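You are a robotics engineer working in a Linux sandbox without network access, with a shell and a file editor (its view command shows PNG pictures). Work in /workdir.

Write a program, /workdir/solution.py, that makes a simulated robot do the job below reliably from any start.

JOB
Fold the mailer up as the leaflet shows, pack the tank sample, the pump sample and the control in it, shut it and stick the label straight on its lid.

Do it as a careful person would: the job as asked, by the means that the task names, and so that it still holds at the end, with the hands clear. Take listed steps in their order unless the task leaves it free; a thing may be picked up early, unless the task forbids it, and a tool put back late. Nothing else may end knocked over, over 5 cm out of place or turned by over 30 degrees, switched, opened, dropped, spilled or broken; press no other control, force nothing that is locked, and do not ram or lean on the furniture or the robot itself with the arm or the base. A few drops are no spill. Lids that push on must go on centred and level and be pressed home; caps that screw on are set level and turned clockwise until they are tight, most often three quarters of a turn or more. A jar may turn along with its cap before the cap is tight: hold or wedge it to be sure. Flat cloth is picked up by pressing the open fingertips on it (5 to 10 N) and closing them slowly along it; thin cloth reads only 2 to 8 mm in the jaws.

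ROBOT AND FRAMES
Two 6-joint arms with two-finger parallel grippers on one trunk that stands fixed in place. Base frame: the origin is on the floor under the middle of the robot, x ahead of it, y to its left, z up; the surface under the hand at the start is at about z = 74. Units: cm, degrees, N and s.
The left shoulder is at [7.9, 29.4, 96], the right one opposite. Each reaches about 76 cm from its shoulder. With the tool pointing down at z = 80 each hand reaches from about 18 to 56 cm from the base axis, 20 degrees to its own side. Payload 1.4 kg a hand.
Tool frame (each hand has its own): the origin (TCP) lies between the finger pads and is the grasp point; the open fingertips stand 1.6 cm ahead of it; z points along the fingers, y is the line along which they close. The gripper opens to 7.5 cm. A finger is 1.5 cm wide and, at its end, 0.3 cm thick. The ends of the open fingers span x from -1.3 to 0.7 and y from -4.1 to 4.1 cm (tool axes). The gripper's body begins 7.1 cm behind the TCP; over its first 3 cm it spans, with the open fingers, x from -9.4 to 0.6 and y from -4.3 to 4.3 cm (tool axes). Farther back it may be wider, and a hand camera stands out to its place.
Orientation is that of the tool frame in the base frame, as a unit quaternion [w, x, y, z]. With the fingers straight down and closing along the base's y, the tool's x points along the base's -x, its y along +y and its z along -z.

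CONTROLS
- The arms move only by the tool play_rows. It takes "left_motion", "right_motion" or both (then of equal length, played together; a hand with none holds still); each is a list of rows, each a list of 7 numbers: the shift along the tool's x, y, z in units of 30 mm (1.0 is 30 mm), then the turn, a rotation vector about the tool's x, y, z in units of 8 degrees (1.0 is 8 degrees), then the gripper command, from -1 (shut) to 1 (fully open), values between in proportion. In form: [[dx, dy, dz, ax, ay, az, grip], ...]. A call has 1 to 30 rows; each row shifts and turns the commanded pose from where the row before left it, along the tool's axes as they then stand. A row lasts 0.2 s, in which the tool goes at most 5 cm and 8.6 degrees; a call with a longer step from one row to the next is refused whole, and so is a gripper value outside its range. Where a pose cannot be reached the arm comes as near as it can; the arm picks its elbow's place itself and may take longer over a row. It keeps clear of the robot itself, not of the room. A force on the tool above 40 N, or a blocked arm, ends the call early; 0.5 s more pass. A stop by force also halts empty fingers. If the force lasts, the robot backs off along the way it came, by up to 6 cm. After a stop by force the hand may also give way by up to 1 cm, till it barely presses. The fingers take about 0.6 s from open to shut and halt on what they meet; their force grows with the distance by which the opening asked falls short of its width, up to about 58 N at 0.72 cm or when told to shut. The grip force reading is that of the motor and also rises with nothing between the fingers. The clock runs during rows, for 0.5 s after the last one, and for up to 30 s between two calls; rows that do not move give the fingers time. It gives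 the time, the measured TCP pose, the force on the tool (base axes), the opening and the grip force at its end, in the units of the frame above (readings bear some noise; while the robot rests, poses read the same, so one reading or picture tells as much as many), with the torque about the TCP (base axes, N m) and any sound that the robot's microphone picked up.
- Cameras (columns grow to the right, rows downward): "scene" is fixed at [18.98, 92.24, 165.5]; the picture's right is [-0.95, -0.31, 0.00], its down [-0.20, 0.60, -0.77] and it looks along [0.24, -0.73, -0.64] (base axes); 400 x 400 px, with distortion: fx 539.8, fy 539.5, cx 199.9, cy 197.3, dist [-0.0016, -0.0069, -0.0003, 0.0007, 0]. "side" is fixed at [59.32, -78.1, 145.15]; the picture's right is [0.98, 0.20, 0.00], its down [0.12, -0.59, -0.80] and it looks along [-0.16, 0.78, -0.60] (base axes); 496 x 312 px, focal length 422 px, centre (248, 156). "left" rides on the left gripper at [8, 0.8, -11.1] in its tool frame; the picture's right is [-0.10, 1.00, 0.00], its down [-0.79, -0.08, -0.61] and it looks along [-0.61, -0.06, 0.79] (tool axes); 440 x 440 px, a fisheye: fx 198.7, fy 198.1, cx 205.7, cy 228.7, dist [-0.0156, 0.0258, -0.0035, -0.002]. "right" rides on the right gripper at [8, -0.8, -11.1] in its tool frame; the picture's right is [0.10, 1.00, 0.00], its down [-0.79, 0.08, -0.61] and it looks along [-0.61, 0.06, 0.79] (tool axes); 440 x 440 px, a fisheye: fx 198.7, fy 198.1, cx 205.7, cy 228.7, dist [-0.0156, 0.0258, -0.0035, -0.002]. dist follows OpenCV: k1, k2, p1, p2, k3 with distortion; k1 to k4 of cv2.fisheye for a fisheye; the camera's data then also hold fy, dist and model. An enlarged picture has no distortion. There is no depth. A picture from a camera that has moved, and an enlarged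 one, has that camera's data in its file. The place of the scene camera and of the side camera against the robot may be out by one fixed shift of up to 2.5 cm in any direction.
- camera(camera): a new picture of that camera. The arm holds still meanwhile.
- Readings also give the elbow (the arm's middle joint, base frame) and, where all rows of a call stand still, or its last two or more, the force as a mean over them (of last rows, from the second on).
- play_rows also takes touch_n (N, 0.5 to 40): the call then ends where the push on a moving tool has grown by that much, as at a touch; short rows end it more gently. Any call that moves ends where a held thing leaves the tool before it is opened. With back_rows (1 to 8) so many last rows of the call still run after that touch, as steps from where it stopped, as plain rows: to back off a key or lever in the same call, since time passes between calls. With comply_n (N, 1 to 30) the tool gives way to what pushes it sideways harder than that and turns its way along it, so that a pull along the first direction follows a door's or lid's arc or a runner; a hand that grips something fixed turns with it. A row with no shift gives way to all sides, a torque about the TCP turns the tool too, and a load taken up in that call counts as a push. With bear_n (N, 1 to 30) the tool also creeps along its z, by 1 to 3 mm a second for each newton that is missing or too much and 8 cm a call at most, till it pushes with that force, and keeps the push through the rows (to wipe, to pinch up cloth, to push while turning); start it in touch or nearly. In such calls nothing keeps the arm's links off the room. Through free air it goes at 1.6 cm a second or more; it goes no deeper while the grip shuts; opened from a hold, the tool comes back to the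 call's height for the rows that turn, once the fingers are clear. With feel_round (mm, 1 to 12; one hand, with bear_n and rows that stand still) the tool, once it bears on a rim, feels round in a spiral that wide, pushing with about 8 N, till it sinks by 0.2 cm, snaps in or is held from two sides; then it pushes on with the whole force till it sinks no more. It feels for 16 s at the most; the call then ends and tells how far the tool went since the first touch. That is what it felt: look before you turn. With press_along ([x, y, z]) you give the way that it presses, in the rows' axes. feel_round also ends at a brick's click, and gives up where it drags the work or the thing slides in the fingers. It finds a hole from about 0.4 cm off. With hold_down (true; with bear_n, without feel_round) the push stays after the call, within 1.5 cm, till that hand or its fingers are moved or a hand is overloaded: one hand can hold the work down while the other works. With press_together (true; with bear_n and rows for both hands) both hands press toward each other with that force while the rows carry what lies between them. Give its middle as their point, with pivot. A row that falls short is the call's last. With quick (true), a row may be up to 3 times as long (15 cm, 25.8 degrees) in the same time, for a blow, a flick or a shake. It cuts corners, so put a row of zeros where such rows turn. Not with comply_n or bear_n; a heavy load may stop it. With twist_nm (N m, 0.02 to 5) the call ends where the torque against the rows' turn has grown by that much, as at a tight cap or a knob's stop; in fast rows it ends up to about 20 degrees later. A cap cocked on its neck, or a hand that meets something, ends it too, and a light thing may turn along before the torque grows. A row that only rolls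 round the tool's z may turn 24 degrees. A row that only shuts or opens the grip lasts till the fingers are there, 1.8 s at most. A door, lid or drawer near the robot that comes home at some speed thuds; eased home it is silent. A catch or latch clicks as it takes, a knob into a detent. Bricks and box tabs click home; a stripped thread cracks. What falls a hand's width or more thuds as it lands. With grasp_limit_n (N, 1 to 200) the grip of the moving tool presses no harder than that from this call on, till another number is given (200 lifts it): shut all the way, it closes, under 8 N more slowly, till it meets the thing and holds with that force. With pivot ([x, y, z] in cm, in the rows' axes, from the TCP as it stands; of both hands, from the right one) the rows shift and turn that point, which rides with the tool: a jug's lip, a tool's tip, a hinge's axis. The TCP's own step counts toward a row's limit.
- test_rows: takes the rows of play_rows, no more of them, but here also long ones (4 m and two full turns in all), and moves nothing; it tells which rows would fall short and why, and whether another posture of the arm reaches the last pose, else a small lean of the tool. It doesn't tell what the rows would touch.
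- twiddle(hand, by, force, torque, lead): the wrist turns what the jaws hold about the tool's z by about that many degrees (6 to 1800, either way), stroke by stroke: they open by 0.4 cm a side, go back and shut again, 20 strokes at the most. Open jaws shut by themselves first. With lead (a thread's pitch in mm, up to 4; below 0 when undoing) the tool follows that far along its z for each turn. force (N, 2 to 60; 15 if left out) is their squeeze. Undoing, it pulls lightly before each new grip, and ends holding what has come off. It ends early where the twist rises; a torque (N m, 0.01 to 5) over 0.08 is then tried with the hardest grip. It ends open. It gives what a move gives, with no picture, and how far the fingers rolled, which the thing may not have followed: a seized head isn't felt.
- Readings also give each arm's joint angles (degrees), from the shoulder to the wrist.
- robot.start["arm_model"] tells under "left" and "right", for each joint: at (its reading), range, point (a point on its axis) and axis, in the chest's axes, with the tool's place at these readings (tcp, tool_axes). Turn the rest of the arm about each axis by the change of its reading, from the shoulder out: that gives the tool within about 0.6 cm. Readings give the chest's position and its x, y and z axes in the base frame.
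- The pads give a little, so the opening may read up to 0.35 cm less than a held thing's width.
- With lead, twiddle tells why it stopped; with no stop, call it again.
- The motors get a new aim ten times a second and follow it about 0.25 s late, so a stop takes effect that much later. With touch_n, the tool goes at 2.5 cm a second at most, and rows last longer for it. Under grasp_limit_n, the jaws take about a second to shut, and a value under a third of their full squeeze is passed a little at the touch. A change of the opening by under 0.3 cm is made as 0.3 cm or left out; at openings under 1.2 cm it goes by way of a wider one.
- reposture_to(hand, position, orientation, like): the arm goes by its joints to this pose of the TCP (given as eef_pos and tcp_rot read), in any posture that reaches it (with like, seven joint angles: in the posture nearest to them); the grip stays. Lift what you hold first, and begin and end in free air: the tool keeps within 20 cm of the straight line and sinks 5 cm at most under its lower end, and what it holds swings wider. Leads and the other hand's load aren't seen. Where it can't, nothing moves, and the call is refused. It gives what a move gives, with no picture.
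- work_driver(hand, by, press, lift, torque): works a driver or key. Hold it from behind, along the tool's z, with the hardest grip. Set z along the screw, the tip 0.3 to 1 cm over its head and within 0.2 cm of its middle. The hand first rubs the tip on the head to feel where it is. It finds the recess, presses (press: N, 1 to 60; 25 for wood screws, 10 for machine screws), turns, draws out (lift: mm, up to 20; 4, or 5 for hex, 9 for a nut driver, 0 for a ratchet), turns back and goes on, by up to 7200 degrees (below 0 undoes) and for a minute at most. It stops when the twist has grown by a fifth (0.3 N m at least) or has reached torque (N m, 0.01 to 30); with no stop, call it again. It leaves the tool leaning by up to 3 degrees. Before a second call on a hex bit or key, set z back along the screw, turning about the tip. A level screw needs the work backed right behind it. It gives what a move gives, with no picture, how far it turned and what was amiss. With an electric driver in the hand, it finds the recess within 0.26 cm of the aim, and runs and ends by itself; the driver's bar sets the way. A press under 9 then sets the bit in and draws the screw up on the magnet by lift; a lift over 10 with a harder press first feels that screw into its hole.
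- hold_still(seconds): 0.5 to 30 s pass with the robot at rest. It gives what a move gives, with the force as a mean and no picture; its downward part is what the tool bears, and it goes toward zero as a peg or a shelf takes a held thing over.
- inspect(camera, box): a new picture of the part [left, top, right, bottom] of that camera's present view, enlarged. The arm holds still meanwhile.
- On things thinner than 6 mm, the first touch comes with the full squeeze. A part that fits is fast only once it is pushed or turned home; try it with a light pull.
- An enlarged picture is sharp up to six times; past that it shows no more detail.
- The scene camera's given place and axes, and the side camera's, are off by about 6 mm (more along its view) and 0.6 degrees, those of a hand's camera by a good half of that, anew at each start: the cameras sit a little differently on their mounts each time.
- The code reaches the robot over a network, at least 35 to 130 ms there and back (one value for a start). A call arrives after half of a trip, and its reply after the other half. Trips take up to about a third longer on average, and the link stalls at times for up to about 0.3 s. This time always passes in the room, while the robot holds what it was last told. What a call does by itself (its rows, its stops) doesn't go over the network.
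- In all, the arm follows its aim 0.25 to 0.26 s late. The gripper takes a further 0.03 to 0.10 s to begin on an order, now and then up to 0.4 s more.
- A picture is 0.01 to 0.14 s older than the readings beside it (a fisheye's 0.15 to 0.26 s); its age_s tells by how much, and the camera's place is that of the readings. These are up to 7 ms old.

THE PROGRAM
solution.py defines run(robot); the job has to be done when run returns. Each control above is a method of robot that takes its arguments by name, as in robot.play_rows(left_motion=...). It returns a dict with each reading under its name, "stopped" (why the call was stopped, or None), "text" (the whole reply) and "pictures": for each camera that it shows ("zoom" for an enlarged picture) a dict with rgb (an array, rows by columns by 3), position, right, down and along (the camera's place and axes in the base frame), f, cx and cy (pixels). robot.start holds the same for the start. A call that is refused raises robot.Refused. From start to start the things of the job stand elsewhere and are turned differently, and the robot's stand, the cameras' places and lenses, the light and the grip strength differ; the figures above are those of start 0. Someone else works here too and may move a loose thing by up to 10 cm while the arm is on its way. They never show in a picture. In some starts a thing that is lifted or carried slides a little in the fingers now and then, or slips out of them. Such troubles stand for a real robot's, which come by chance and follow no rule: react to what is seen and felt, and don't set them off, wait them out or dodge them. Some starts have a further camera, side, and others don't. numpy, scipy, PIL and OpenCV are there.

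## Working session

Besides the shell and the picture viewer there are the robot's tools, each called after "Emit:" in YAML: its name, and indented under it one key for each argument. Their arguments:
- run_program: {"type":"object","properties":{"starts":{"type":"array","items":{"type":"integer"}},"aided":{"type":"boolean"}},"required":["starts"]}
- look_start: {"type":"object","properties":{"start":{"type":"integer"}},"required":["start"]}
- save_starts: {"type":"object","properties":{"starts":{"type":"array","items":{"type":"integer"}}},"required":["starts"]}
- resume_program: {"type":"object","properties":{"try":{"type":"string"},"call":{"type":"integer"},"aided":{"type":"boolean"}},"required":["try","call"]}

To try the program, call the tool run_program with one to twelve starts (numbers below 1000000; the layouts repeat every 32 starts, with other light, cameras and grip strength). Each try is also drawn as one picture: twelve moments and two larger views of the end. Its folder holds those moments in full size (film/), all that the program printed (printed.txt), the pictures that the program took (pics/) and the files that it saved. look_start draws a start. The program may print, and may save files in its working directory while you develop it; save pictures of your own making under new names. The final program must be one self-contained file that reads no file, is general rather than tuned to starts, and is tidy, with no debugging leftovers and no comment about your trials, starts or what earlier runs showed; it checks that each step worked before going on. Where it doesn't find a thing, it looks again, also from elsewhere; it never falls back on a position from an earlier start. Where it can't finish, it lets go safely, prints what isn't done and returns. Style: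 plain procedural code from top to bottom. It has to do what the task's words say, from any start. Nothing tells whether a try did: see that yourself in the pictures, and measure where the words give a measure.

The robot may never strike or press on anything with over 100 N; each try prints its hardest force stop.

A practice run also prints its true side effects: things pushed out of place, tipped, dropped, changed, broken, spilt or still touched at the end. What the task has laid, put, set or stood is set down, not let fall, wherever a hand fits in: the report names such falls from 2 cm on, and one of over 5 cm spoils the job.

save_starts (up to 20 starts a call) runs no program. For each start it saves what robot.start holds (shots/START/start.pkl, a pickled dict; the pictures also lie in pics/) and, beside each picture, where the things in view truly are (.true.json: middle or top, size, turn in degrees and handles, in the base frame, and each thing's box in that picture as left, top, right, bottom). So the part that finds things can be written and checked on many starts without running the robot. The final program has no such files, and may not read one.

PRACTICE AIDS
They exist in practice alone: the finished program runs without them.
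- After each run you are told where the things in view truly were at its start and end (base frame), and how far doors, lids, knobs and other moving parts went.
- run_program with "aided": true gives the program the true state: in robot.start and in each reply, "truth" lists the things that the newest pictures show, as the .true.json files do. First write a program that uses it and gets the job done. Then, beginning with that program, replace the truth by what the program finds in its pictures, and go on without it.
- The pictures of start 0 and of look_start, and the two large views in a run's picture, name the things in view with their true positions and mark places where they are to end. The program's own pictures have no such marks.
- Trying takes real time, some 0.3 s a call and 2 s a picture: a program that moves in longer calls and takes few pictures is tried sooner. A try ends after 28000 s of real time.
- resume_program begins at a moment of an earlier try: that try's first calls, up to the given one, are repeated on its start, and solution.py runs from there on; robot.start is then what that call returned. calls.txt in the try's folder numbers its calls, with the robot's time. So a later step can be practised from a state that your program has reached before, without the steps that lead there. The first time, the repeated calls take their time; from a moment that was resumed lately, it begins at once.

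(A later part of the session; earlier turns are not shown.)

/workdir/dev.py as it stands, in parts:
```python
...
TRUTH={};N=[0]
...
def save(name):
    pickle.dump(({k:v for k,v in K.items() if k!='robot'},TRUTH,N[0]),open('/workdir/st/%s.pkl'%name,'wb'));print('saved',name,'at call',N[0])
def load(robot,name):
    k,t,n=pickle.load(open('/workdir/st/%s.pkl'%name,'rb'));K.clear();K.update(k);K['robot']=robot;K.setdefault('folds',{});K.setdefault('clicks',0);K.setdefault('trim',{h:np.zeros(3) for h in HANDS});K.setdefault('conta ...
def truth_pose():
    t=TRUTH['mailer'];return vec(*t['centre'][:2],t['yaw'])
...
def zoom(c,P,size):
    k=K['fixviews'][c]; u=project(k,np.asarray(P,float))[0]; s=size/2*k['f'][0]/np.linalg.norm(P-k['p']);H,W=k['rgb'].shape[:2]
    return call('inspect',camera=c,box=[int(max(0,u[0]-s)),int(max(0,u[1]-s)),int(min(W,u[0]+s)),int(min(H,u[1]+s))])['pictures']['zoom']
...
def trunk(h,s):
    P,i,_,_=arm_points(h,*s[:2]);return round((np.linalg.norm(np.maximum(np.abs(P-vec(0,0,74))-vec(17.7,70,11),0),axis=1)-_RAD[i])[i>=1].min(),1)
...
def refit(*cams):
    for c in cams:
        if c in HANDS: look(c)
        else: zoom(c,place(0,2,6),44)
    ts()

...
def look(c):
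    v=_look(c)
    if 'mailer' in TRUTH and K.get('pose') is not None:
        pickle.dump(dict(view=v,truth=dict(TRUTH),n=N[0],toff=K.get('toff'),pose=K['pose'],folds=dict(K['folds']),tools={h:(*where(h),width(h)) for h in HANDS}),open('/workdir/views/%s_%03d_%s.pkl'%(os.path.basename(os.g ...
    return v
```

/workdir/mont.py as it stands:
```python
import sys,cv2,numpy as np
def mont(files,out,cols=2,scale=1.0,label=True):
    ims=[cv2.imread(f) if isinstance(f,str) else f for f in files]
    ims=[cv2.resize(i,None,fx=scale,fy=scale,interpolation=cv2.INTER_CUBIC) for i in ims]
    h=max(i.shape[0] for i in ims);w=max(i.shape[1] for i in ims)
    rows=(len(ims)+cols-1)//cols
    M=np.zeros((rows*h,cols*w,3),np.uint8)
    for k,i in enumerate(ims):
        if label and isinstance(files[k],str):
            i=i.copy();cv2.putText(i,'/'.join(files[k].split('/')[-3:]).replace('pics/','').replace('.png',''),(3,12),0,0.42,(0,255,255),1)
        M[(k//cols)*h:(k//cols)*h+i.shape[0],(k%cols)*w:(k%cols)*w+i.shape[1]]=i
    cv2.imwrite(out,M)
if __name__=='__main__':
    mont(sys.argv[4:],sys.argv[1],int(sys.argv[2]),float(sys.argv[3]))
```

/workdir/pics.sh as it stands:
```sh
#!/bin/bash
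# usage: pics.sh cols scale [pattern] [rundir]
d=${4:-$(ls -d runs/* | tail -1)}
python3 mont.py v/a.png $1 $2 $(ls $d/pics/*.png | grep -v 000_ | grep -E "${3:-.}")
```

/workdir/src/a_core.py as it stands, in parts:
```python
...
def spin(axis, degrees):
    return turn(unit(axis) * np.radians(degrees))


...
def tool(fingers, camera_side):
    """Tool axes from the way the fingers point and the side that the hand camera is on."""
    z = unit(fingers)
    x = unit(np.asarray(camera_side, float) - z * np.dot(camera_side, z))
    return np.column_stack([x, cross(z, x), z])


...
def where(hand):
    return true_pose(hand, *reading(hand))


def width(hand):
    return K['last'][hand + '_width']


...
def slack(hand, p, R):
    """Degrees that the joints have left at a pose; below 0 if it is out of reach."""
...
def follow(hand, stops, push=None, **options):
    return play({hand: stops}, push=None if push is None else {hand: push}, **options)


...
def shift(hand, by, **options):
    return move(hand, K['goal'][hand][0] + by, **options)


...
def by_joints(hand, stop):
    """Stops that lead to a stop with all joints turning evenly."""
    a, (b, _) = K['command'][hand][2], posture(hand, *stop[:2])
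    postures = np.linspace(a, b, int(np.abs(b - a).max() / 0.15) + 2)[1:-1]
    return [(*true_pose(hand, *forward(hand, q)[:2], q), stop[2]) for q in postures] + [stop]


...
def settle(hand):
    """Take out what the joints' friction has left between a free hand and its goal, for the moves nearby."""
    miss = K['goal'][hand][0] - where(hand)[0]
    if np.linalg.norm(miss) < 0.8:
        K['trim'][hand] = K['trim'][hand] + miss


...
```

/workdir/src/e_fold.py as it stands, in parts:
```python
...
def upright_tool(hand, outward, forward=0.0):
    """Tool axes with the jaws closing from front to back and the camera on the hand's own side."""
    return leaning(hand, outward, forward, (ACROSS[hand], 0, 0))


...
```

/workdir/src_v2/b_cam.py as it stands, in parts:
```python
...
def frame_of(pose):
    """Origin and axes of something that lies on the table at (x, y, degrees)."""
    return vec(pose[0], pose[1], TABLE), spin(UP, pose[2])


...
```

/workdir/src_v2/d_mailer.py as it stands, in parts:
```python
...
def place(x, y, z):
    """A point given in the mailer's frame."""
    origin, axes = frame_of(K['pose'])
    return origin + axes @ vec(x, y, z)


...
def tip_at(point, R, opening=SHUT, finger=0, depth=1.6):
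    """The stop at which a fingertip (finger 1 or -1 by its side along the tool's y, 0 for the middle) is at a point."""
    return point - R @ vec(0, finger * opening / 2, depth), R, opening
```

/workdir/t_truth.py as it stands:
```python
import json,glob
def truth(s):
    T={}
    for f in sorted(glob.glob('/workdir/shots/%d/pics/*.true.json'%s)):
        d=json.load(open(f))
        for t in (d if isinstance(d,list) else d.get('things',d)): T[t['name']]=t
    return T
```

```bash
cd /workdir; cat > t.py <<'E'
from dev import *
from t_truth import truth
k,t,n=pickle.load(open('st/half.pkl','rb'));K.update(k)
K['error']={h:ERROR_MEAN.copy() for h in HANDS}
def grip(c,yaw,psi,phi,cam,back=0):
    A=spin(UP,yaw);f=vec(-sin(psi),cos(psi),0)
    R=A@spin((1,0,0),-phi)@tool(f,cam*vec(cos(psi),sin(psi),0))
    return tip_at(c+A@vec(np.clip(psi/40,-1.5,1.5),-2.5,0)-back*R[:,2],R)
def ok(s,h='right'):
    return min(slack(h,*s[:2]),3*trunk(h,s))
PS=(-45,-30,-15,0,15,30,45,60)
G={}
for phi in (15,25,35,50):
  for cam in (1,-1):
    print('phi',phi,'cam',cam,PS)
    print('  place R',[int(ok(grip(vec(41.5,-1.8,80.3),-90,psi,phi,cam))) for psi in PS],'L',[int(ok(grip(vec(41.5,-1.8,80.3),-90,psi,phi,cam),'left')) for psi in PS])
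    good=np.zeros((32,len(PS)))
    for s in range(32):
        T=truth(s)['label']
        good[s]=[min(ok(grip(vec(*T['centre']),T['yaw'],psi,phi,cam,b)) for b in (0,3)) for psi in PS]
    print('  count  ',(good>3).sum(0),'none:',[s for s in range(32) if good[s].max()<3])
    G[phi,cam]=good
for s in range(32):
    print(s,*['%d/%d:%s'%(phi,cam,''.join('#' if g>3 else '.' for g in G[phi,cam][s])) for phi in (25,35,50) for cam in(1,-1)])
E
python3 t.py
```

```text
phi 15 cam 1 (-45, -30, -15, 0, 15, 30, 45, 60)
  place R [4, 4, 7, 3, 0, -3, -3, -3] L [0, -1, -2, 1, 0, 0, -2, -7]
  count   [11 18 18 15 10  8  6  4] none: [7, 9, 14, 17, 21, 26, 27, 29]
phi 15 cam -1 (-45, -30, -15, 0, 15, 30, 45, 60)
  place R [-1, 0, 0, 1, -3, -4, 0, 0] L [-5, -3, 0, 3, 6, 0, 6, 0]
  count   [ 5  8 13 16 16 19 15  6] none: [14, 17, 18, 19, 25, 27]
phi 25 cam 1 (-45, -30, -15, 0, 15, 30, 45, 60)
  place R [3, 13, 12, 10, 9, 8, 0, 0] L [0, 4, 4, 0, 0, 0, 0, -5]
  count   [23 22 22 19 16 12 10  6] none: [7, 9, 17]
phi 25 cam -1 (-45, -30, -15, 0, 15, 30, 45, 60)
  place R [0, 0, 0, 0, 7, 0, 0, 0] L [1, 9, 9, 10, 12, 8, 6, -4]
  count   [ 8 13 13 20 20 24 23 13] none: [17, 25, 27]
phi 35 cam 1 (-45, -30, -15, 0, 15, 30, 45, 60)
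  place R [-1, 21, 19, 16, 15, 16, 10, 1] L [9, 5, 0, 0, 0, 0, 0, -12]
  count   [24 26 22 20 17 13 13  7] none: [9, 17]
phi 35 cam -1 (-45, -30, -15, 0, 15, 30, 45, 60)
  place R [0, 0, 0, 0, 1, 8, 9, 7] L [15, 16, 15, 16, 19, 8, -4, -5]
  count   [ 9 12 15 20 23 25 25 17] none: [25, 27]
phi 50 cam 1 (-45, -30, -15, 0, 15, 30, 45, 60)
  place R [-4, 18, 28, 27, 27, 23, 16, 14] L [3, 0, 0, 0, 0, 0, 0, -12]
  count   [25 27 27 25 23 17 12  9] none: []
phi 50 cam -1 (-45, -30, -15, 0, 15, 30, 45, 60)
  place R [0, 0, 0, 0, 0, 4, 8, 8] L [21, 27, 27, 27, 28, 0, -5, -5]
  count   [12 17 20 25 28 26 25 19] none: [24, 27]
0 25/1:######.. 25/-1:#######. 35/1:######.. 35/-1:######## 50/1:######.. 50/-1:########
1 25/1:#####... 25/-1:######## 35/1:#####... 35/-1:#######. 50/1:#####... 50/-1:#######.
2 25/1:####...# 25/-1:.....### 35/1:#####.## 35/-1:...#.### 50/1:######## 50/-1:...#####
3 25/1:.####### 25/-1:...##### 35/1:.####### 35/-1:...##### 50/1:.####### 50/-1:...#####
4 25/1:#######. 25/-1:#######. 35/1:#######. 35/-1:#######. 50/1:######.. 50/-1:#######.
5 25/1:######## 25/-1:..###### 35/1:######## 35/-1:..###### 50/1:######## 50/-1:..######
6 25/1:#######. 25/-1:.####### 35/1:#######. 35/-1:..###### 50/1:#######. 50/-1:..######
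7 25/1:........ 25/-1:.####.#. 35/1:##...... 35/-1:#####... 50/1:#....... 50/-1:#####...
8 25/1:###..... 25/-1:#####... 35/1:##...... 35/-1:#####... 50/1:#....... 50/-1:#####...
9 25/1:........ 25/-1:...###.. 35/1:........ 35/-1:...####. 50/1:#....... 50/-1:..#####.
10 25/1:#####... 25/-1:#######. 35/1:#####... 35/-1:#######. 50/1:#####... 50/-1:#######.
11 25/1:#######. 25/-1:#######. 35/1:#######. 35/-1:#######. 50/1:#######. 50/-1:#######.
12 25/1:####.... 25/-1:######.. 35/1:###..... 35/-1:######.. 50/1:###..... 50/-1:######..
13 25/1:#######. 25/-1:.####### 35/1:#######. 35/-1:.####### 50/1:#######. 50/-1:.#######
14 25/1:#....... 25/-1:.....##. 35/1:#....... 35/-1:.....### 50/1:##...... 50/-1:....####
15 25/1:#....... 25/-1:....###. 35/1:##...... 35/-1:....###. 50/1:#####... 50/-1:########
16 25/1:.####### 25/-1:...##### 35/1:.####### 35/-1:...##### 50/1:.####### 50/-1:...#####
17 25/1:........ 25/-1:........ 35/1:........ 35/-1:.......# 50/1:##...... 50/-1:.....###
18 25/1:.####... 25/-1:...#..## 35/1:.####### 35/-1:....#### 50/1:.####### 50/-1:....####
19 25/1:####.... 25/-1:.......# 35/1:####.... 35/-1:......## 50/1:######.# 50/-1:...#####
20 25/1:######.. 25/-1:######.. 35/1:######.. 35/-1:######.. 50/1:#####... 50/-1:#####...
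21 25/1:##...... 25/-1:.....### 35/1:##...... 35/-1:.....### 50/1:###.#... 50/-1:.#.#####
22 25/1:###...#. 25/-1:.#...##. 35/1:####.... 35/-1:.#..#### 50/1:######.. 50/-1:.#######
23 25/1:###..... 25/-1:......#. 35/1:###...#. 35/-1:.....### 50/1:#######. 50/-1:..######
24 25/1:..####.. 25/-1:.....#.. 35/1:..#####. 35/-1:......#. 50/1:..###### 50/-1:........
25 25/1:.####... 25/-1:........ 35/1:.####... 35/-1:........ 50/1:.#####.. 50/-1:.......#
26 25/1:#....... 25/-1:...####. 35/1:#....... 35/-1:..#####. 50/1:####.... 50/-1:#######.
27 25/1:#....... 25/-1:........ 35/1:###..... 35/-1:........ 50/1:####.... 50/-1:........
28 25/1:##...... 25/-1:.....### 35/1:##...... 35/-1:....#### 50/1:#####... 50/-1:.#######
29 25/1:#....... 25/-1:...####. 35/1:##.#.... 35/-1:..#####. 50/1:####.... 50/-1:#######.
30 25/1:######## 25/-1:.####### 35/1:######## 35/-1:.####### 50/1:.####### 50/-1:.#######
31 25/1:..###### 25/-1:...##### 35/1:..###### 35/-1:...##### 50/1:..###### 50/-1:....####
```

```bash
cd /workdir; cat > solution.py <<'E'
import sys; sys.path.insert(0,'/workdir')
from dev import *
def grip(c,yaw,psi,phi,cam,opening,back=0,up=0,y=-2.5):
    A=spin(UP,yaw);f=vec(-sin(psi),cos(psi),0)
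    R=A@spin((1,0,0),-phi)@tool(f,cam*vec(cos(psi),sin(psi),0))
    return tip_at(c+A@vec(0,y,up)-back*R[:,2],R,opening)
def z(t,P=None):
    P=where('right')[0] if P is None else P
    zoom('scene',P,20);zoom('side',P,20);print(t,TRUTH['label'],width('right'),-lag('right')[:3],K['last']['right_wrist_force'])
def run(robot):
    load(robot,'prelabel');K['brief']=True
    L=vec(48.1-0.9,-35.8-0.2,81.55)
    g=lambda *a,**k:grip(L,-74,-10,40,1,*a,**k)
    print(slack('right',*g(3)[:2]))
    follow('right',by_joints('right',g(3,6,4))+[g(3,4)],rest=1);look('right')
    follow('right',[g(3,1,0.2)],speed=1);settle('right');follow('right',[g(3,0,0.2)],speed=1,rest=1);look('right');z('open',L)
    save('atlabel')
    follow('right',[g(0,0,0.2)],rest=3);z('shut',L)
    follow('right',[g(0,0,1.5)],speed=0.5,rest=1);z('1.5',L)
    follow('right',[g(0,0,4)],speed=0.5,rest=1);z('4',L+2*UP)
    follow('right',[g(0,0,9)],speed=1,rest=1);z('9',L+6*UP);look('right')
    save('peeled')
E
```

```text
(no output)
```

Emit:
resume_program:
  try: "105_start29"
  call: 344
  aided: true

```text
start 29: the program ran to its end; ended at 520 s after 20 calls; force stops 0; side effects: lab label is still touched; picture: runs/106_start29/film.png
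truly, at the start (base frame, cm): mailer middle [39.6, -6.9, 74.1], turned -90.0 degrees; tank sample middle [58.1, 24.5, 75.7], turned -67.0 degrees; mailer inside top [40.0, -6.9, 74.3], turned -90.0 degrees; pump sample middle [47.1, 17.0, 75.7], turned -46.0 degrees; control middle [58.3, 9.7, 75.7], turned 124.0 degrees; label middle [48.1, -35.8, 81.5], turned -74.0 degrees; mailer right outer wall middle [39.6, -18.6, 74.1], turned to -0.0 degrees (shut 90.0, open 0.0); mailer right front ear middle [31.7, -17.6, 74.1], turned to -0.0 degrees (shut 90.0, open 0.0); mailer right wall top middle [39.6, -21.9, 74.1], turned to -0.0 degrees (shut 90.0, open 0.0); red lead middle [38.4, 56.0, 74.2]; mailer right inner wall middle [39.6, -25.0, 74.1], turned to -0.0 degrees (shut 90.0, open 0.0); white lead middle [38.4, 44.0, 74.2]; mailer front wall middle [31.6, -6.9, 74.1], turned to 0.0 degrees (shut 90.0, open 0.0); mailer right back ear middle [47.5, -17.6, 74.1], turned to 0.0 degrees (shut 90.0, open 0.0); mailer back wall middle [47.7, -6.9, 74.1], turned to -0.0 degrees (shut 90.0, open 0.0); red plug middle [50.4, 53.8, 74.6], turned -90.0 degrees
truly, at the end (base frame, cm): tank sample middle [58.1, 24.5, 75.7], turned -67.0 degrees; pump sample middle [43.1, 25.4, 75.7], turned -37.0 degrees; control middle [54.8, 19.6, 75.7], turned 60.0 degrees; label middle [47.8, -35.8, 88.2], turned -73.0 degrees; label feeder middle [52.3, -34.6, 77.7], turned -74.0 degrees; white lead middle [38.4, 44.0, 74.2]; mailer right wall top middle [42.5, -8.4, 80.0], turned to 80.2 degrees (shut 90.0, open 0.0); red lead middle [38.4, 56.0, 74.2]; mailer right outer wall middle [42.5, -8.7, 77.1], turned to 89.6 degrees (shut 90.0, open 0.0); mailer right inner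 wall middle [42.5, -8.0, 77.2], turned to 98.9 degrees (shut 90.0, open 0.0); white plug middle [50.4, 41.8, 74.6], turned -90.0 degrees; white plug middle [50.4, 46.2, 74.6], turned -90.0 degrees; red plug middle [50.4, 53.8, 74.6], turned -90.0 degrees; red plug middle [50.4, 58.2, 74.6], turned -90.0 degrees; mailer lid middle [42.0, 0.1, 79.7], turned to 91.5 degrees (shut 90.0, open 0.0); mailer left wall top middle [41.3, 8.6, 80.0], turned to 80.4 degrees (shut 90.0, open 0.0)
truly, parts that move: mailer right outer wall turns from 90 (shut) to 0 (open) degrees: -0 at the start, -0 to 89.6 on the way, 89.6 at the end; mailer right front ear turns from 90 (shut) to 0 (open) degrees: -0 at the start, -0 to 89.4 on the way, 89.4 at the end; mailer right wall top turns from 90 (shut) to 0 (open) degrees: -0 at the start, -0 to 80.2 on the way, 80.2 at the end; mailer right inner wall turns from 90 (shut) to 0 (open) degrees: -0 at the start, -0 to 98.9 on the way, 98.9 at the end; mailer front wall turns from 90 (shut) to 0 (open) degrees: 0 at the start, 0 to 89.3 on the way, 89.3 at the end; mailer right back ear turns from 90 (shut) to 0 (open) degrees: 0 at the start, 0 to 0 on the way, 0 at the end; mailer back wall turns from 90 (shut) to 0 (open) degrees: -0 at the start, -0 to 91.2 on the way, 91.1 at the end; mailer lid turns from 90 (shut) to 0 (open) degrees: 91.5 at the start, 91.5 to 91.5 on the way, 91.5 at the end
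5.09200232492746
open {'name': 'label', 'centre': [48.1, -35.8, 81.5], 'size': [6.0, 8.0, 0.0], 'yaw': -74.0, 'tilt': 0, 'foot_top_z': [81.5, 81.6], 'n': 351} 3.0 [-0.11 -0.05 0] [-0.8, 0.9, -0.2]
saved atlabel at call 351
shut {'name': 'label', 'centre': [49.0, -35.7, 82.4], 'size': [6.0, 8.0, 0.0], 'yaw': -73.0, 'tilt': 0, 'foot_top_z': [81.5, 83.2], 'n': 354} 0.03 [0.41 -0.16 0.87] [-2.1, -0.6, 4.1]
1.5 {'name': 'label', 'centre': [48.7, -35.7, 82.6], 'size': [6.0, 8.0, 0.0], 'yaw': -73.0, 'tilt': 7, 'foot_top_z': [81.5, 83.6], 'n': 357} 0.03 [0.13 -0.1 0.04] [0.5, -0.4, -1.3]
4 {'name': 'label', 'centre': [48.2, -35.7, 83.7], 'size': [6.0, 8.0, 0.0], 'yaw': -73.0, 'tilt': 32, 'foot_top_z': [81.5, 85.9], 'n': 360} 0.03 [-0.12 0.01 -0.25] [-0.2, 0.5, -0.7]
9 {'name': 'label', 'centre': [47.8, -35.8, 88.2], 'size': [6.0, 8.0, 0.0], 'yaw': -73.0, 'tilt': 45, 'foot_top_z': [85.3, 91.0], 'n': 363} 0.03 [-0.13 -0.07 -0.22] [0.0, 0.1, -1.3]
saved peeled at call 364
```

```bash
cd /workdir; ./pics.sh 5 0.8
```

```text
(no output)
```

View /workdir/v/a.png

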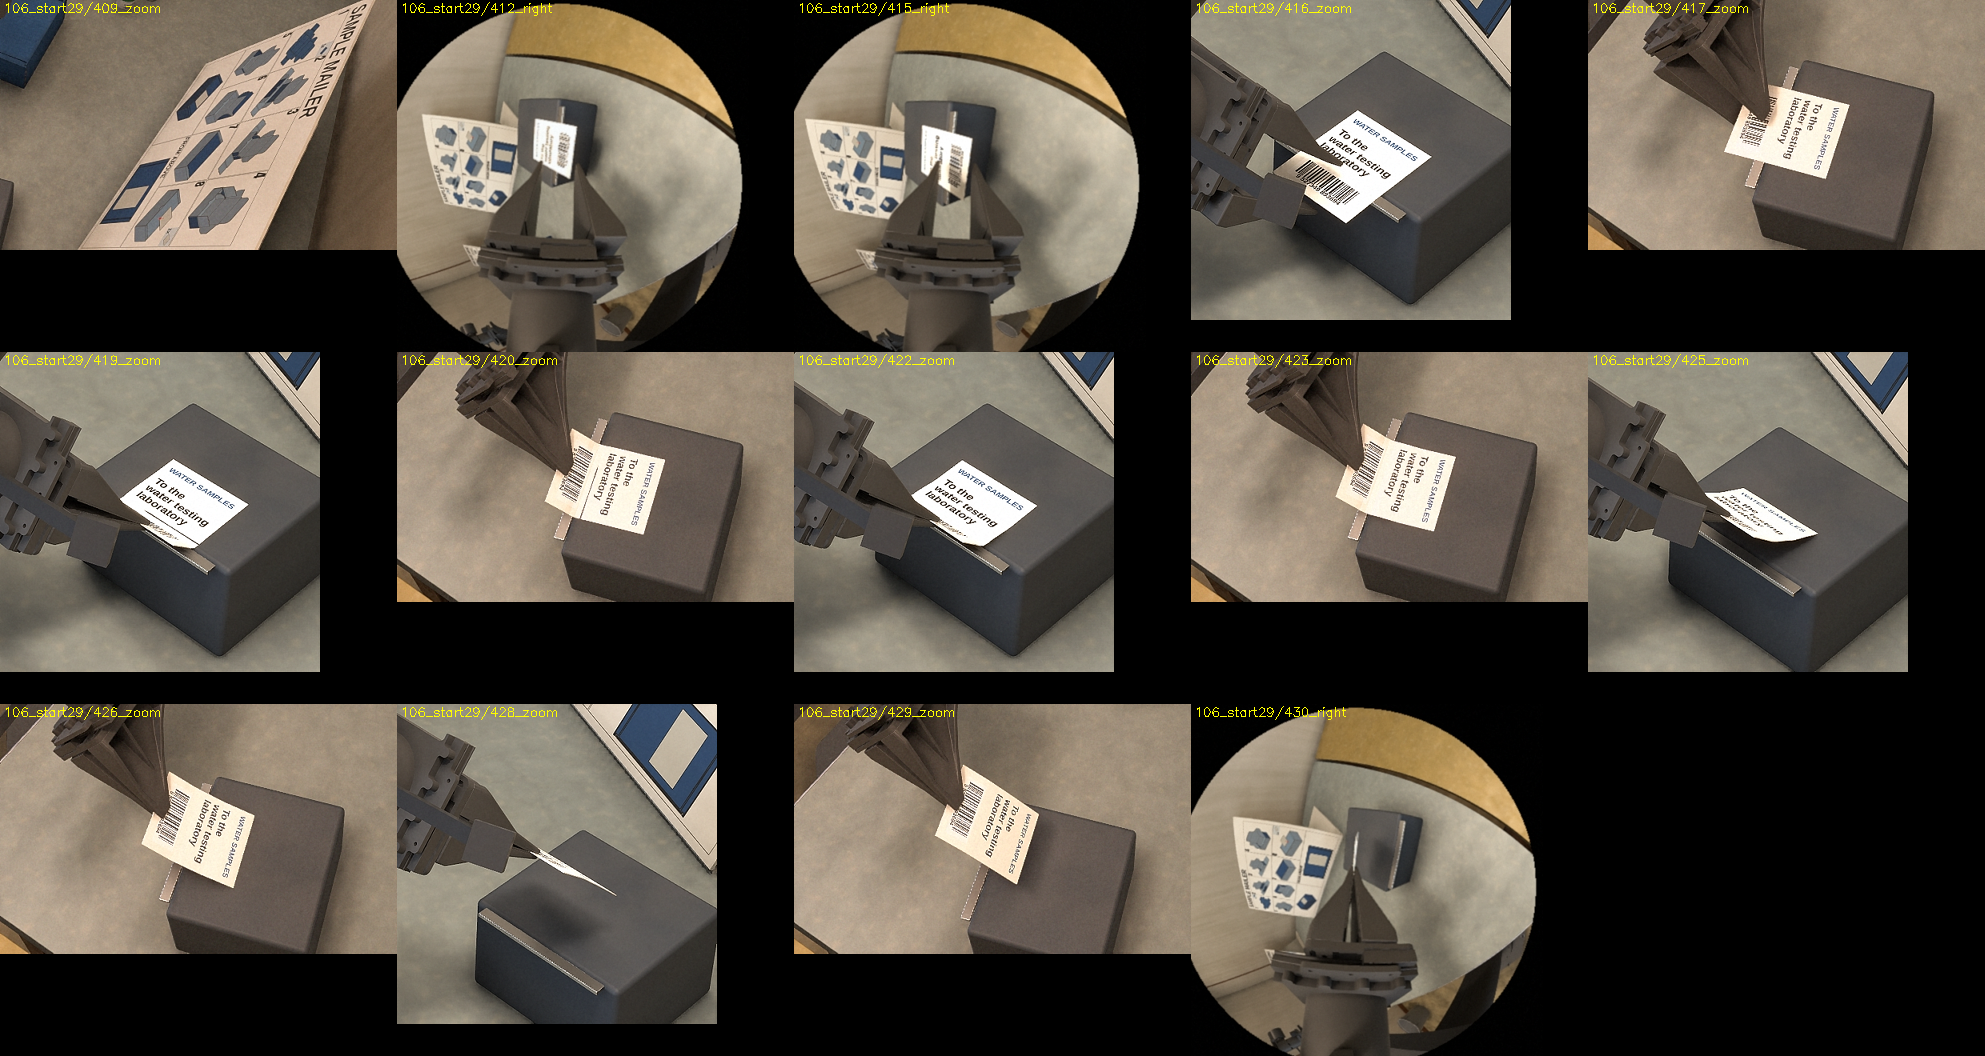

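```bash
cd /workdir; cat > solution.py <<'E'
import sys; sys.path.insert(0,'/workdir')
from dev import *
def z(t,P=None,side=False):
    P=place(1,0,7) if P is None else P
    zoom('scene',P,22);T=TRUTH['label'];o,M=frame_of(truth_pose())
    print(t,'label',(vec(*T['centre'])-o)@M,T['yaw']-truth_pose()[2],T['tilt'],T['foot_top_z'],'box',truth_pose(),round(width('right'),2),-lag('right')[:3],K['last']['right_wrist_force'])
def lay(phi,y,h,opening=0,psi=-10):
    R=frame_of(K['pose'])[1]@spin((1,0,0),-phi)@tool(vec(-sin(psi),cos(psi),0),vec(cos(psi),sin(psi),0))
    return tip_at(place(1.8,y,5.95+h),R,opening)
def run(robot):
    load(robot,'peeled');K['brief']=True
    refit('scene')
    s=lay(30,4-7*cos(33),7*sin(33)+6)
    print(slack('right',*s[:2]),slack('right',*lay(22,-3,0.3)[:2]))
    follow('right',by_joints('right',s)+[lay(30,4-7*cos(33),7*sin(33)+1)],rest=1,carrying=True);settle('right');z('hover')
    R=upright_tool('left',40,0)
    def finger(x,y,h): return tip_at(place(x,y,5.95+0.4+h),R)
    follow('left',by_joints('left',finger(-6,3,9)),rest=1);look('left');save('hover')
    follow('right',[lay(30,4-7*cos(33),7*sin(33)-0.3)],speed=0.4,rest=1);z('touch')
    follow('right',[lay(25,-2.55,2)],speed=0.4,rest=1);z('2')
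    follow('right',[lay(22,-2.85,0.9)],speed=0.4,rest=1);z('0.9');look('left')
    follow('left',[finger(1.8,2.6,3),finger(1.8,2.6,0)],speed=1.5);shift('left',0,push=-8*UP,rest=3);z('pinned');save('pinned')
    follow('right',[lay(22,-2.85,1.2,1.5)],rest=3);z('opened')
    follow('right',[lay(22,-4.5,1.2,1.5)],speed=0.4,rest=1);z('back')
    follow('right',[lay(22,-7,1.5,1.5)],speed=0.5,rest=1);z('back2')
    follow('right',[lay(22,-9,6,1.5)],speed=2,rest=1);z('away')
    save('laid')
    shift('left',0,push=0);follow('left',[finger(1.8,2.6,2),finger(-4,2.6,8)],rest=1);z('free');look('left')
E
```

```text
(no output)
```

Emit:
resume_program:
  try: "106_start29"
  call: 364
  aided: true

```text
start 29: the program ran to its end; ended at 548 s after 27 calls; force stops 0; side effects: none; picture: runs/107_start29/film.png
truly, at the start (base frame, cm): mailer middle [39.6, -6.9, 74.1], turned -90.0 degrees; tank sample middle [58.1, 24.5, 75.7], turned -67.0 degrees; mailer inside top [40.0, -6.9, 74.3], turned -90.0 degrees; pump sample middle [47.1, 17.0, 75.7], turned -46.0 degrees; control middle [58.3, 9.7, 75.7], turned 124.0 degrees; label middle [48.1, -35.8, 81.5], turned -74.0 degrees; mailer right outer wall middle [39.6, -18.6, 74.1], turned to -0.0 degrees (shut 90.0, open 0.0); mailer right front ear middle [31.7, -17.6, 74.1], turned to -0.0 degrees (shut 90.0, open 0.0); mailer right wall top middle [39.6, -21.9, 74.1], turned to -0.0 degrees (shut 90.0, open 0.0); red lead middle [38.4, 56.0, 74.2]; mailer right inner wall middle [39.6, -25.0, 74.1], turned to -0.0 degrees (shut 90.0, open 0.0); white lead middle [38.4, 44.0, 74.2]; mailer front wall middle [31.6, -6.9, 74.1], turned to 0.0 degrees (shut 90.0, open 0.0); mailer right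 back ear middle [47.5, -17.6, 74.1], turned to 0.0 degrees (shut 90.0, open 0.0); mailer back wall middle [47.7, -6.9, 74.1], turned to -0.0 degrees (shut 90.0, open 0.0); red plug middle [50.4, 53.8, 74.6], turned -90.0 degrees
truly, at the end (base frame, cm): mailer middle [41.8, 0.1, 74.1], turned -86.0 degrees; tank sample middle [58.1, 24.5, 75.7], turned -67.0 degrees; pump sample middle [43.1, 25.4, 75.7], turned -37.0 degrees; control middle [54.8, 19.6, 75.7], turned 60.0 degrees; label middle [42.4, -1.5, 80.0], turned -84.0 degrees; mailer left wall top middle [41.1, 8.6, 80.0], turned to 80.4 degrees (shut 90.0, open 0.0); mailer front wall middle [36.6, -0.3, 77.0], turned to 89.3 degrees (shut 90.0, open 0.0); mailer tuck flap middle [36.9, -0.3, 76.9], turned to 88.1 degrees (shut 90.0, open 0.0); mailer lid middle [41.8, 0.1, 79.7], turned to 91.5 degrees (shut 90.0, open 0.0); mailer left lid wing middle [41.3, 7.3, 77.7], turned to 103.2 degrees (shut 90.0, open 0.0); mailer left inner wall middle [41.2, 8.2, 77.2], turned to 98.8 degrees (shut 90.0, open 0.0); mailer left outer wall middle [41.1, 8.9, 77.1], turned to 89.6 degrees (shut 90.0, open 0.0); mailer back wall middle [46.8, 0.5, 77.1], turned to 91.2 degrees (shut 90.0, open 0.0); mailer right front ear middle [39.5, -8.6, 76.9], turned to 89.4 degrees (shut 90.0, open 0.0); mailer right wall top middle [42.4, -8.4, 80.0], turned to 80.3 degrees (shut 90.0, open 0.0); mailer right lid wing middle [42.5, -7.6, 77.6], turned to 89.0 degrees (shut 90.0, open 0.0)
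truly, parts that move: mailer right outer wall turns from 90 (shut) to 0 (open) degrees: -0 at the start, -0 to 89.6 on the way, 89.6 at the end; mailer right front ear turns from 90 (shut) to 0 (open) degrees: -0 at the start, -0 to 89.4 on the way, 89.4 at the end; mailer right wall top turns from 90 (shut) to 0 (open) degrees: -0 at the start, -0 to 80.3 on the way, 80.3 at the end; mailer right inner wall turns from 90 (shut) to 0 (open) degrees: -0 at the start, -0 to 98.9 on the way, 98.9 at the end; mailer front wall turns from 90 (shut) to 0 (open) degrees: 0 at the start, 0 to 89.3 on the way, 89.3 at the end; mailer right back ear turns from 90 (shut) to 0 (open) degrees: 0 at the start, 0 to 0 on the way, 0 at the end; mailer back wall turns from 90 (shut) to 0 (open) degrees: -0 at the start, -0 to 91.2 on the way, 91.2 at the end; mailer right lid wing turns from 90 (shut) to 0 (open) degrees: 89 at the start, 89 to 89 on the way, 89 at the end
   T#365 [41.9, 0.1, 74.1] -86.0 0 lid=92 ~Rlidwing=89 ~Llidwing=103 ~tuckflap=88
24.788141020643984 17.103621674221625
hover label [1.35 0.71 9.2] 1.0 35 [80.9, 85.5] box [41.9 0.1 -86] 0.03 [0 0.12 0.3] [-0.8, 0.8, 0.0]
saved hover at call 369
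touch label [1.47 0.9 8] 1.0 28 [80.1, 83.9] box [41.9 0.1 -86] 0.03 [-0.03 0 0.03] [-0.3, 0.5, 0.8]
2 label [1.65 0.69 7.1] 1.0 13 [80.1, 82.2] box [41.9 0.1 -86] 0.03 [0.11 0.02 -0.07] [-0.5, 0.3, 0.4]
0.9 label [1.74 0.58 6.4] 1.0 4 [79.9, 81.0] box [41.8 0.2 -86] 0.03 [0.16 0.09 -0.08] [2.0, 3.4, -2.7]
pinned label [1.74 0.58 6.4] 2.0 3 [79.8, 80.9] box [41.8 0.2 -86] 0.03 [0.14 0.04 -0.18] [0.9, 1.4, 0.3]
saved pinned at call 379
opened label [1.64 0.49 6.2] 2.0 3 [79.8, 80.5] box [41.8 0.1 -86] 1.52 [0.29 0.06 -0.25] [1.6, 1.7, -0.4]
back label [1.64 0.49 6] 2.0 3 [79.8, 80.1] box [41.8 0.1 -86] 1.52 [0.26 0.01 -0.23] [1.3, 0.3, -0.1]
back2 label [1.64 0.49 6] 2.0 3 [79.8, 80.1] box [41.8 0.1 -86] 1.52 [0.38 -0.01 -0.5] [1.5, 0.7, -1.7]
away label [1.64 0.49 6] 2.0 3 [79.8, 80.1] box [41.8 0.1 -86] 1.52 [0.22 -0.02 -0.3] [1.0, -0.2, -2.2]
saved laid at call 387
free label [1.64 0.49 6] 2.0 3 [79.8, 80.1] box [41.8 0.1 -86] 1.52 [0.21 -0.02 -0.3] [0.6, 0.6, -0.5]
```

```bash
cd /workdir; ./pics.sh 5 0.9
```

```text
(no output)
```

View /workdir/v/a.png

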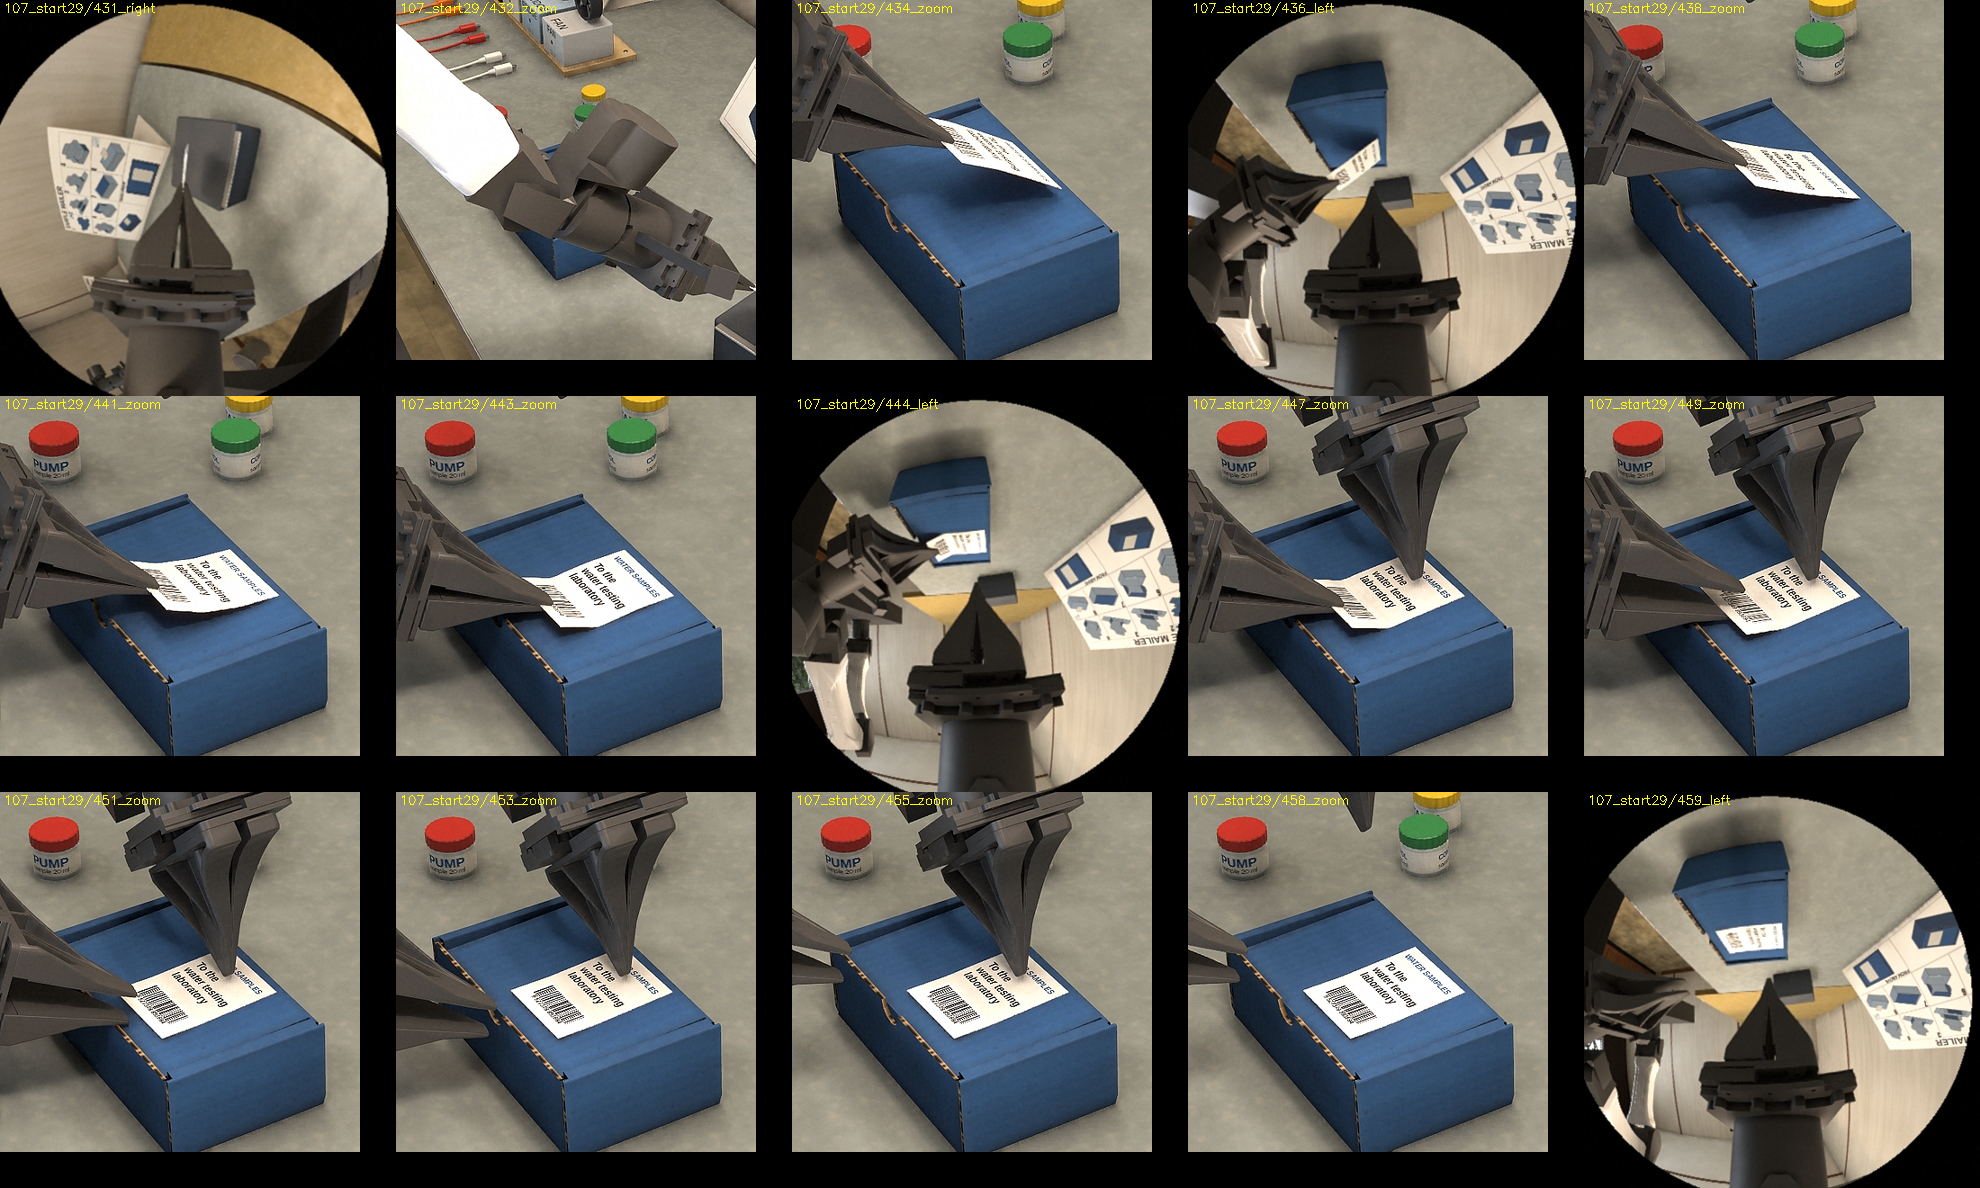

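```bash
cd /workdir; ls runs/083_start29 | head; for r in 030 083 084 085 087 089 098 099; do echo "--- $r"; cat runs/${r}_start*/solution.py 2>/dev/null | tail -n +3; done; ls views | cut -c1-3 | uniq -c | tr '\n' ' '
```

```text
calls.txt
film
film.png
pics
printed.txt
solution.py
--- 030
def run(robot):
    load(robot,'cal396');K['toff']=K['pose']-truth_pose()
    h='right';tsync()
    for k in range(4):
        pry_front_wall(h);ts()
        if K['folds']['front']>50:break
    save('pried')
    print(tryrows({h:[tip_at(place(3,-5,5),tool(way(0,sin(a),-cos(a)),way(1,0,0))) for a in (0,10,20,30,40,50)]}))
--- 083
def run(robot):
    load(robot,'pried');refit('right')
    raise_walls(vec(41.5,0,-90))
    refit('right','scene');note_grip('left');st('held',False)
    slide('left',vec(41.5,1,-90));refit('right');note_grip('left')
    save('forked')
    crease_front_wall('right');refit('right')
    fold_back_ear('right');refit('right')
    fold_front_ear('right');refit('right','scene');note_grip('left')
    save('earsR2')
    assert K['folds']['right back ear']>70 and K['folds']['right front ear']>70
    raise_side('right');ts()
    save('raisedR2')
    assert K['folds']['right outer']>40
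    roll_over('right')
    save('rolledR2')
    set_jaws('right',0.5,push=-8*UP);look('right');st('squeezed',False)
    set_jaws('right',2.5,push=0);look('right');st('open',False)
--- 084
def run(robot):
    load(robot,'forked');refit('right');note_grip('left')
    crease_front_wall('right');refit('right')
    save('creased3')
    assert K['folds']['front']>80
    fold_back_ear('right');refit('right')
    save('bear3')
    fold_front_ear('right');refit('right','scene');note_grip('left')
    save('earsR3')
    assert K['folds']['right back ear']>70 and K['folds']['right front ear']>70
--- 085
def run(robot):
    load(robot,'earsR3')
    raise_side('right');ts()
    save('raisedR3')
    assert K['folds']['right outer']>40
    roll_over('right')
    save('rolledR3')
    set_jaws('right',0.5,push=-8*UP);look('right');st('squeezed',False)
    set_jaws('right',2.5,push=0);look('right');st('open',False)
--- 087
def run(robot):
    load(robot,'rolledR3');h='right'
    assert click_home(h)
    let_go(h);refit(h)
    hold_side(h);refit(h);st('held',False)
    h='left'
    let_go(h);shift(h,way(-3,-4,8));refit(h);note_grip('right')
    save('rightdone')
    fold_back_ear(h);refit(h)
    fold_front_ear(h);refit(h,'scene');note_grip('right')
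    save('earsL3')
    assert K['folds']['left back ear']>70 and K['folds']['left front ear']>70
    raise_side(h);ts()
    save('raisedL3')
    assert K['folds']['left outer']>40
    roll_over(h);refit(h)
    save('rolledL3')
    assert click_home(h)
    let_go(h);refit(h);let_go('right');refit('right','scene')
    save('tray')
--- 089
def run(robot):
    load(robot,'tray')
    shift('left',way(-14,0,5))
    hold_side('right');slide('right',vec(40,1,-90));let_go('right')
    shift('right',way(10,0,5));refit('scene')
    K['folds'].update(lid=0,tuck=0)
    save('tray2')
    hold_tuck('left');refit('right')
    fold_wing('right');refit('right')
    hold_tuck('right');let_go('left');refit('left')
    fold_wing('left');refit('left','scene')
    save('winged')
    take_ridge('left')
    save('ridge')
    shut_lid('left');refit('left','scene')
    call('hold_still',seconds=10);refit('left')
    save('shut')
--- 098
def fit(*c):
    refit(*c);K['folds']['lid']=K['folds']['tuck']=0
def run(robot):
    load(robot,'tray2');K['brief']=K['verbose']=True;K['folds'].update(lid=0,tuck=0)
    hold_lid('left');fit('right')
    crease_wing('right');fit('right')
    assert K['folds']['right wing']>80
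    leave_lid('left');fit('left')
    hold_lid('right');fit('left');save('winged')
    take_wing('left');fit('right');save('pinched')
    assert K['folds']['left wing']>150
    take_ridge('right');refit('right')
    assert K['folds']['tuck']>100
    free_wing('left')
    tuck_in('right');refit('left','scene')
    call('hold_still',seconds=10);refit('left')
    save('shut')
--- 099
def run(robot):
    load(robot,'winged');K['brief']=True
    take_wing('left');save('pinched')
    break_tuck('right');refit('right')
    tilt_lid('left');refit('right');save('tilted');K['verbose']=True
    take_ridge('right');refit('right')
    assert K['folds']['tuck']>100
    free_wing('left')
    tuck_in('right');refit('left','scene')
    call('hold_still',seconds=10);refit('left')
    save('shut')
      7 084       9 085       5 086      12 087      19 089       4 090       5 091       5 092      14 093       7 094      22 095       9 096      18 097      12 098      21 099      14 100      13 101       3 105       3 106       3 107 
```

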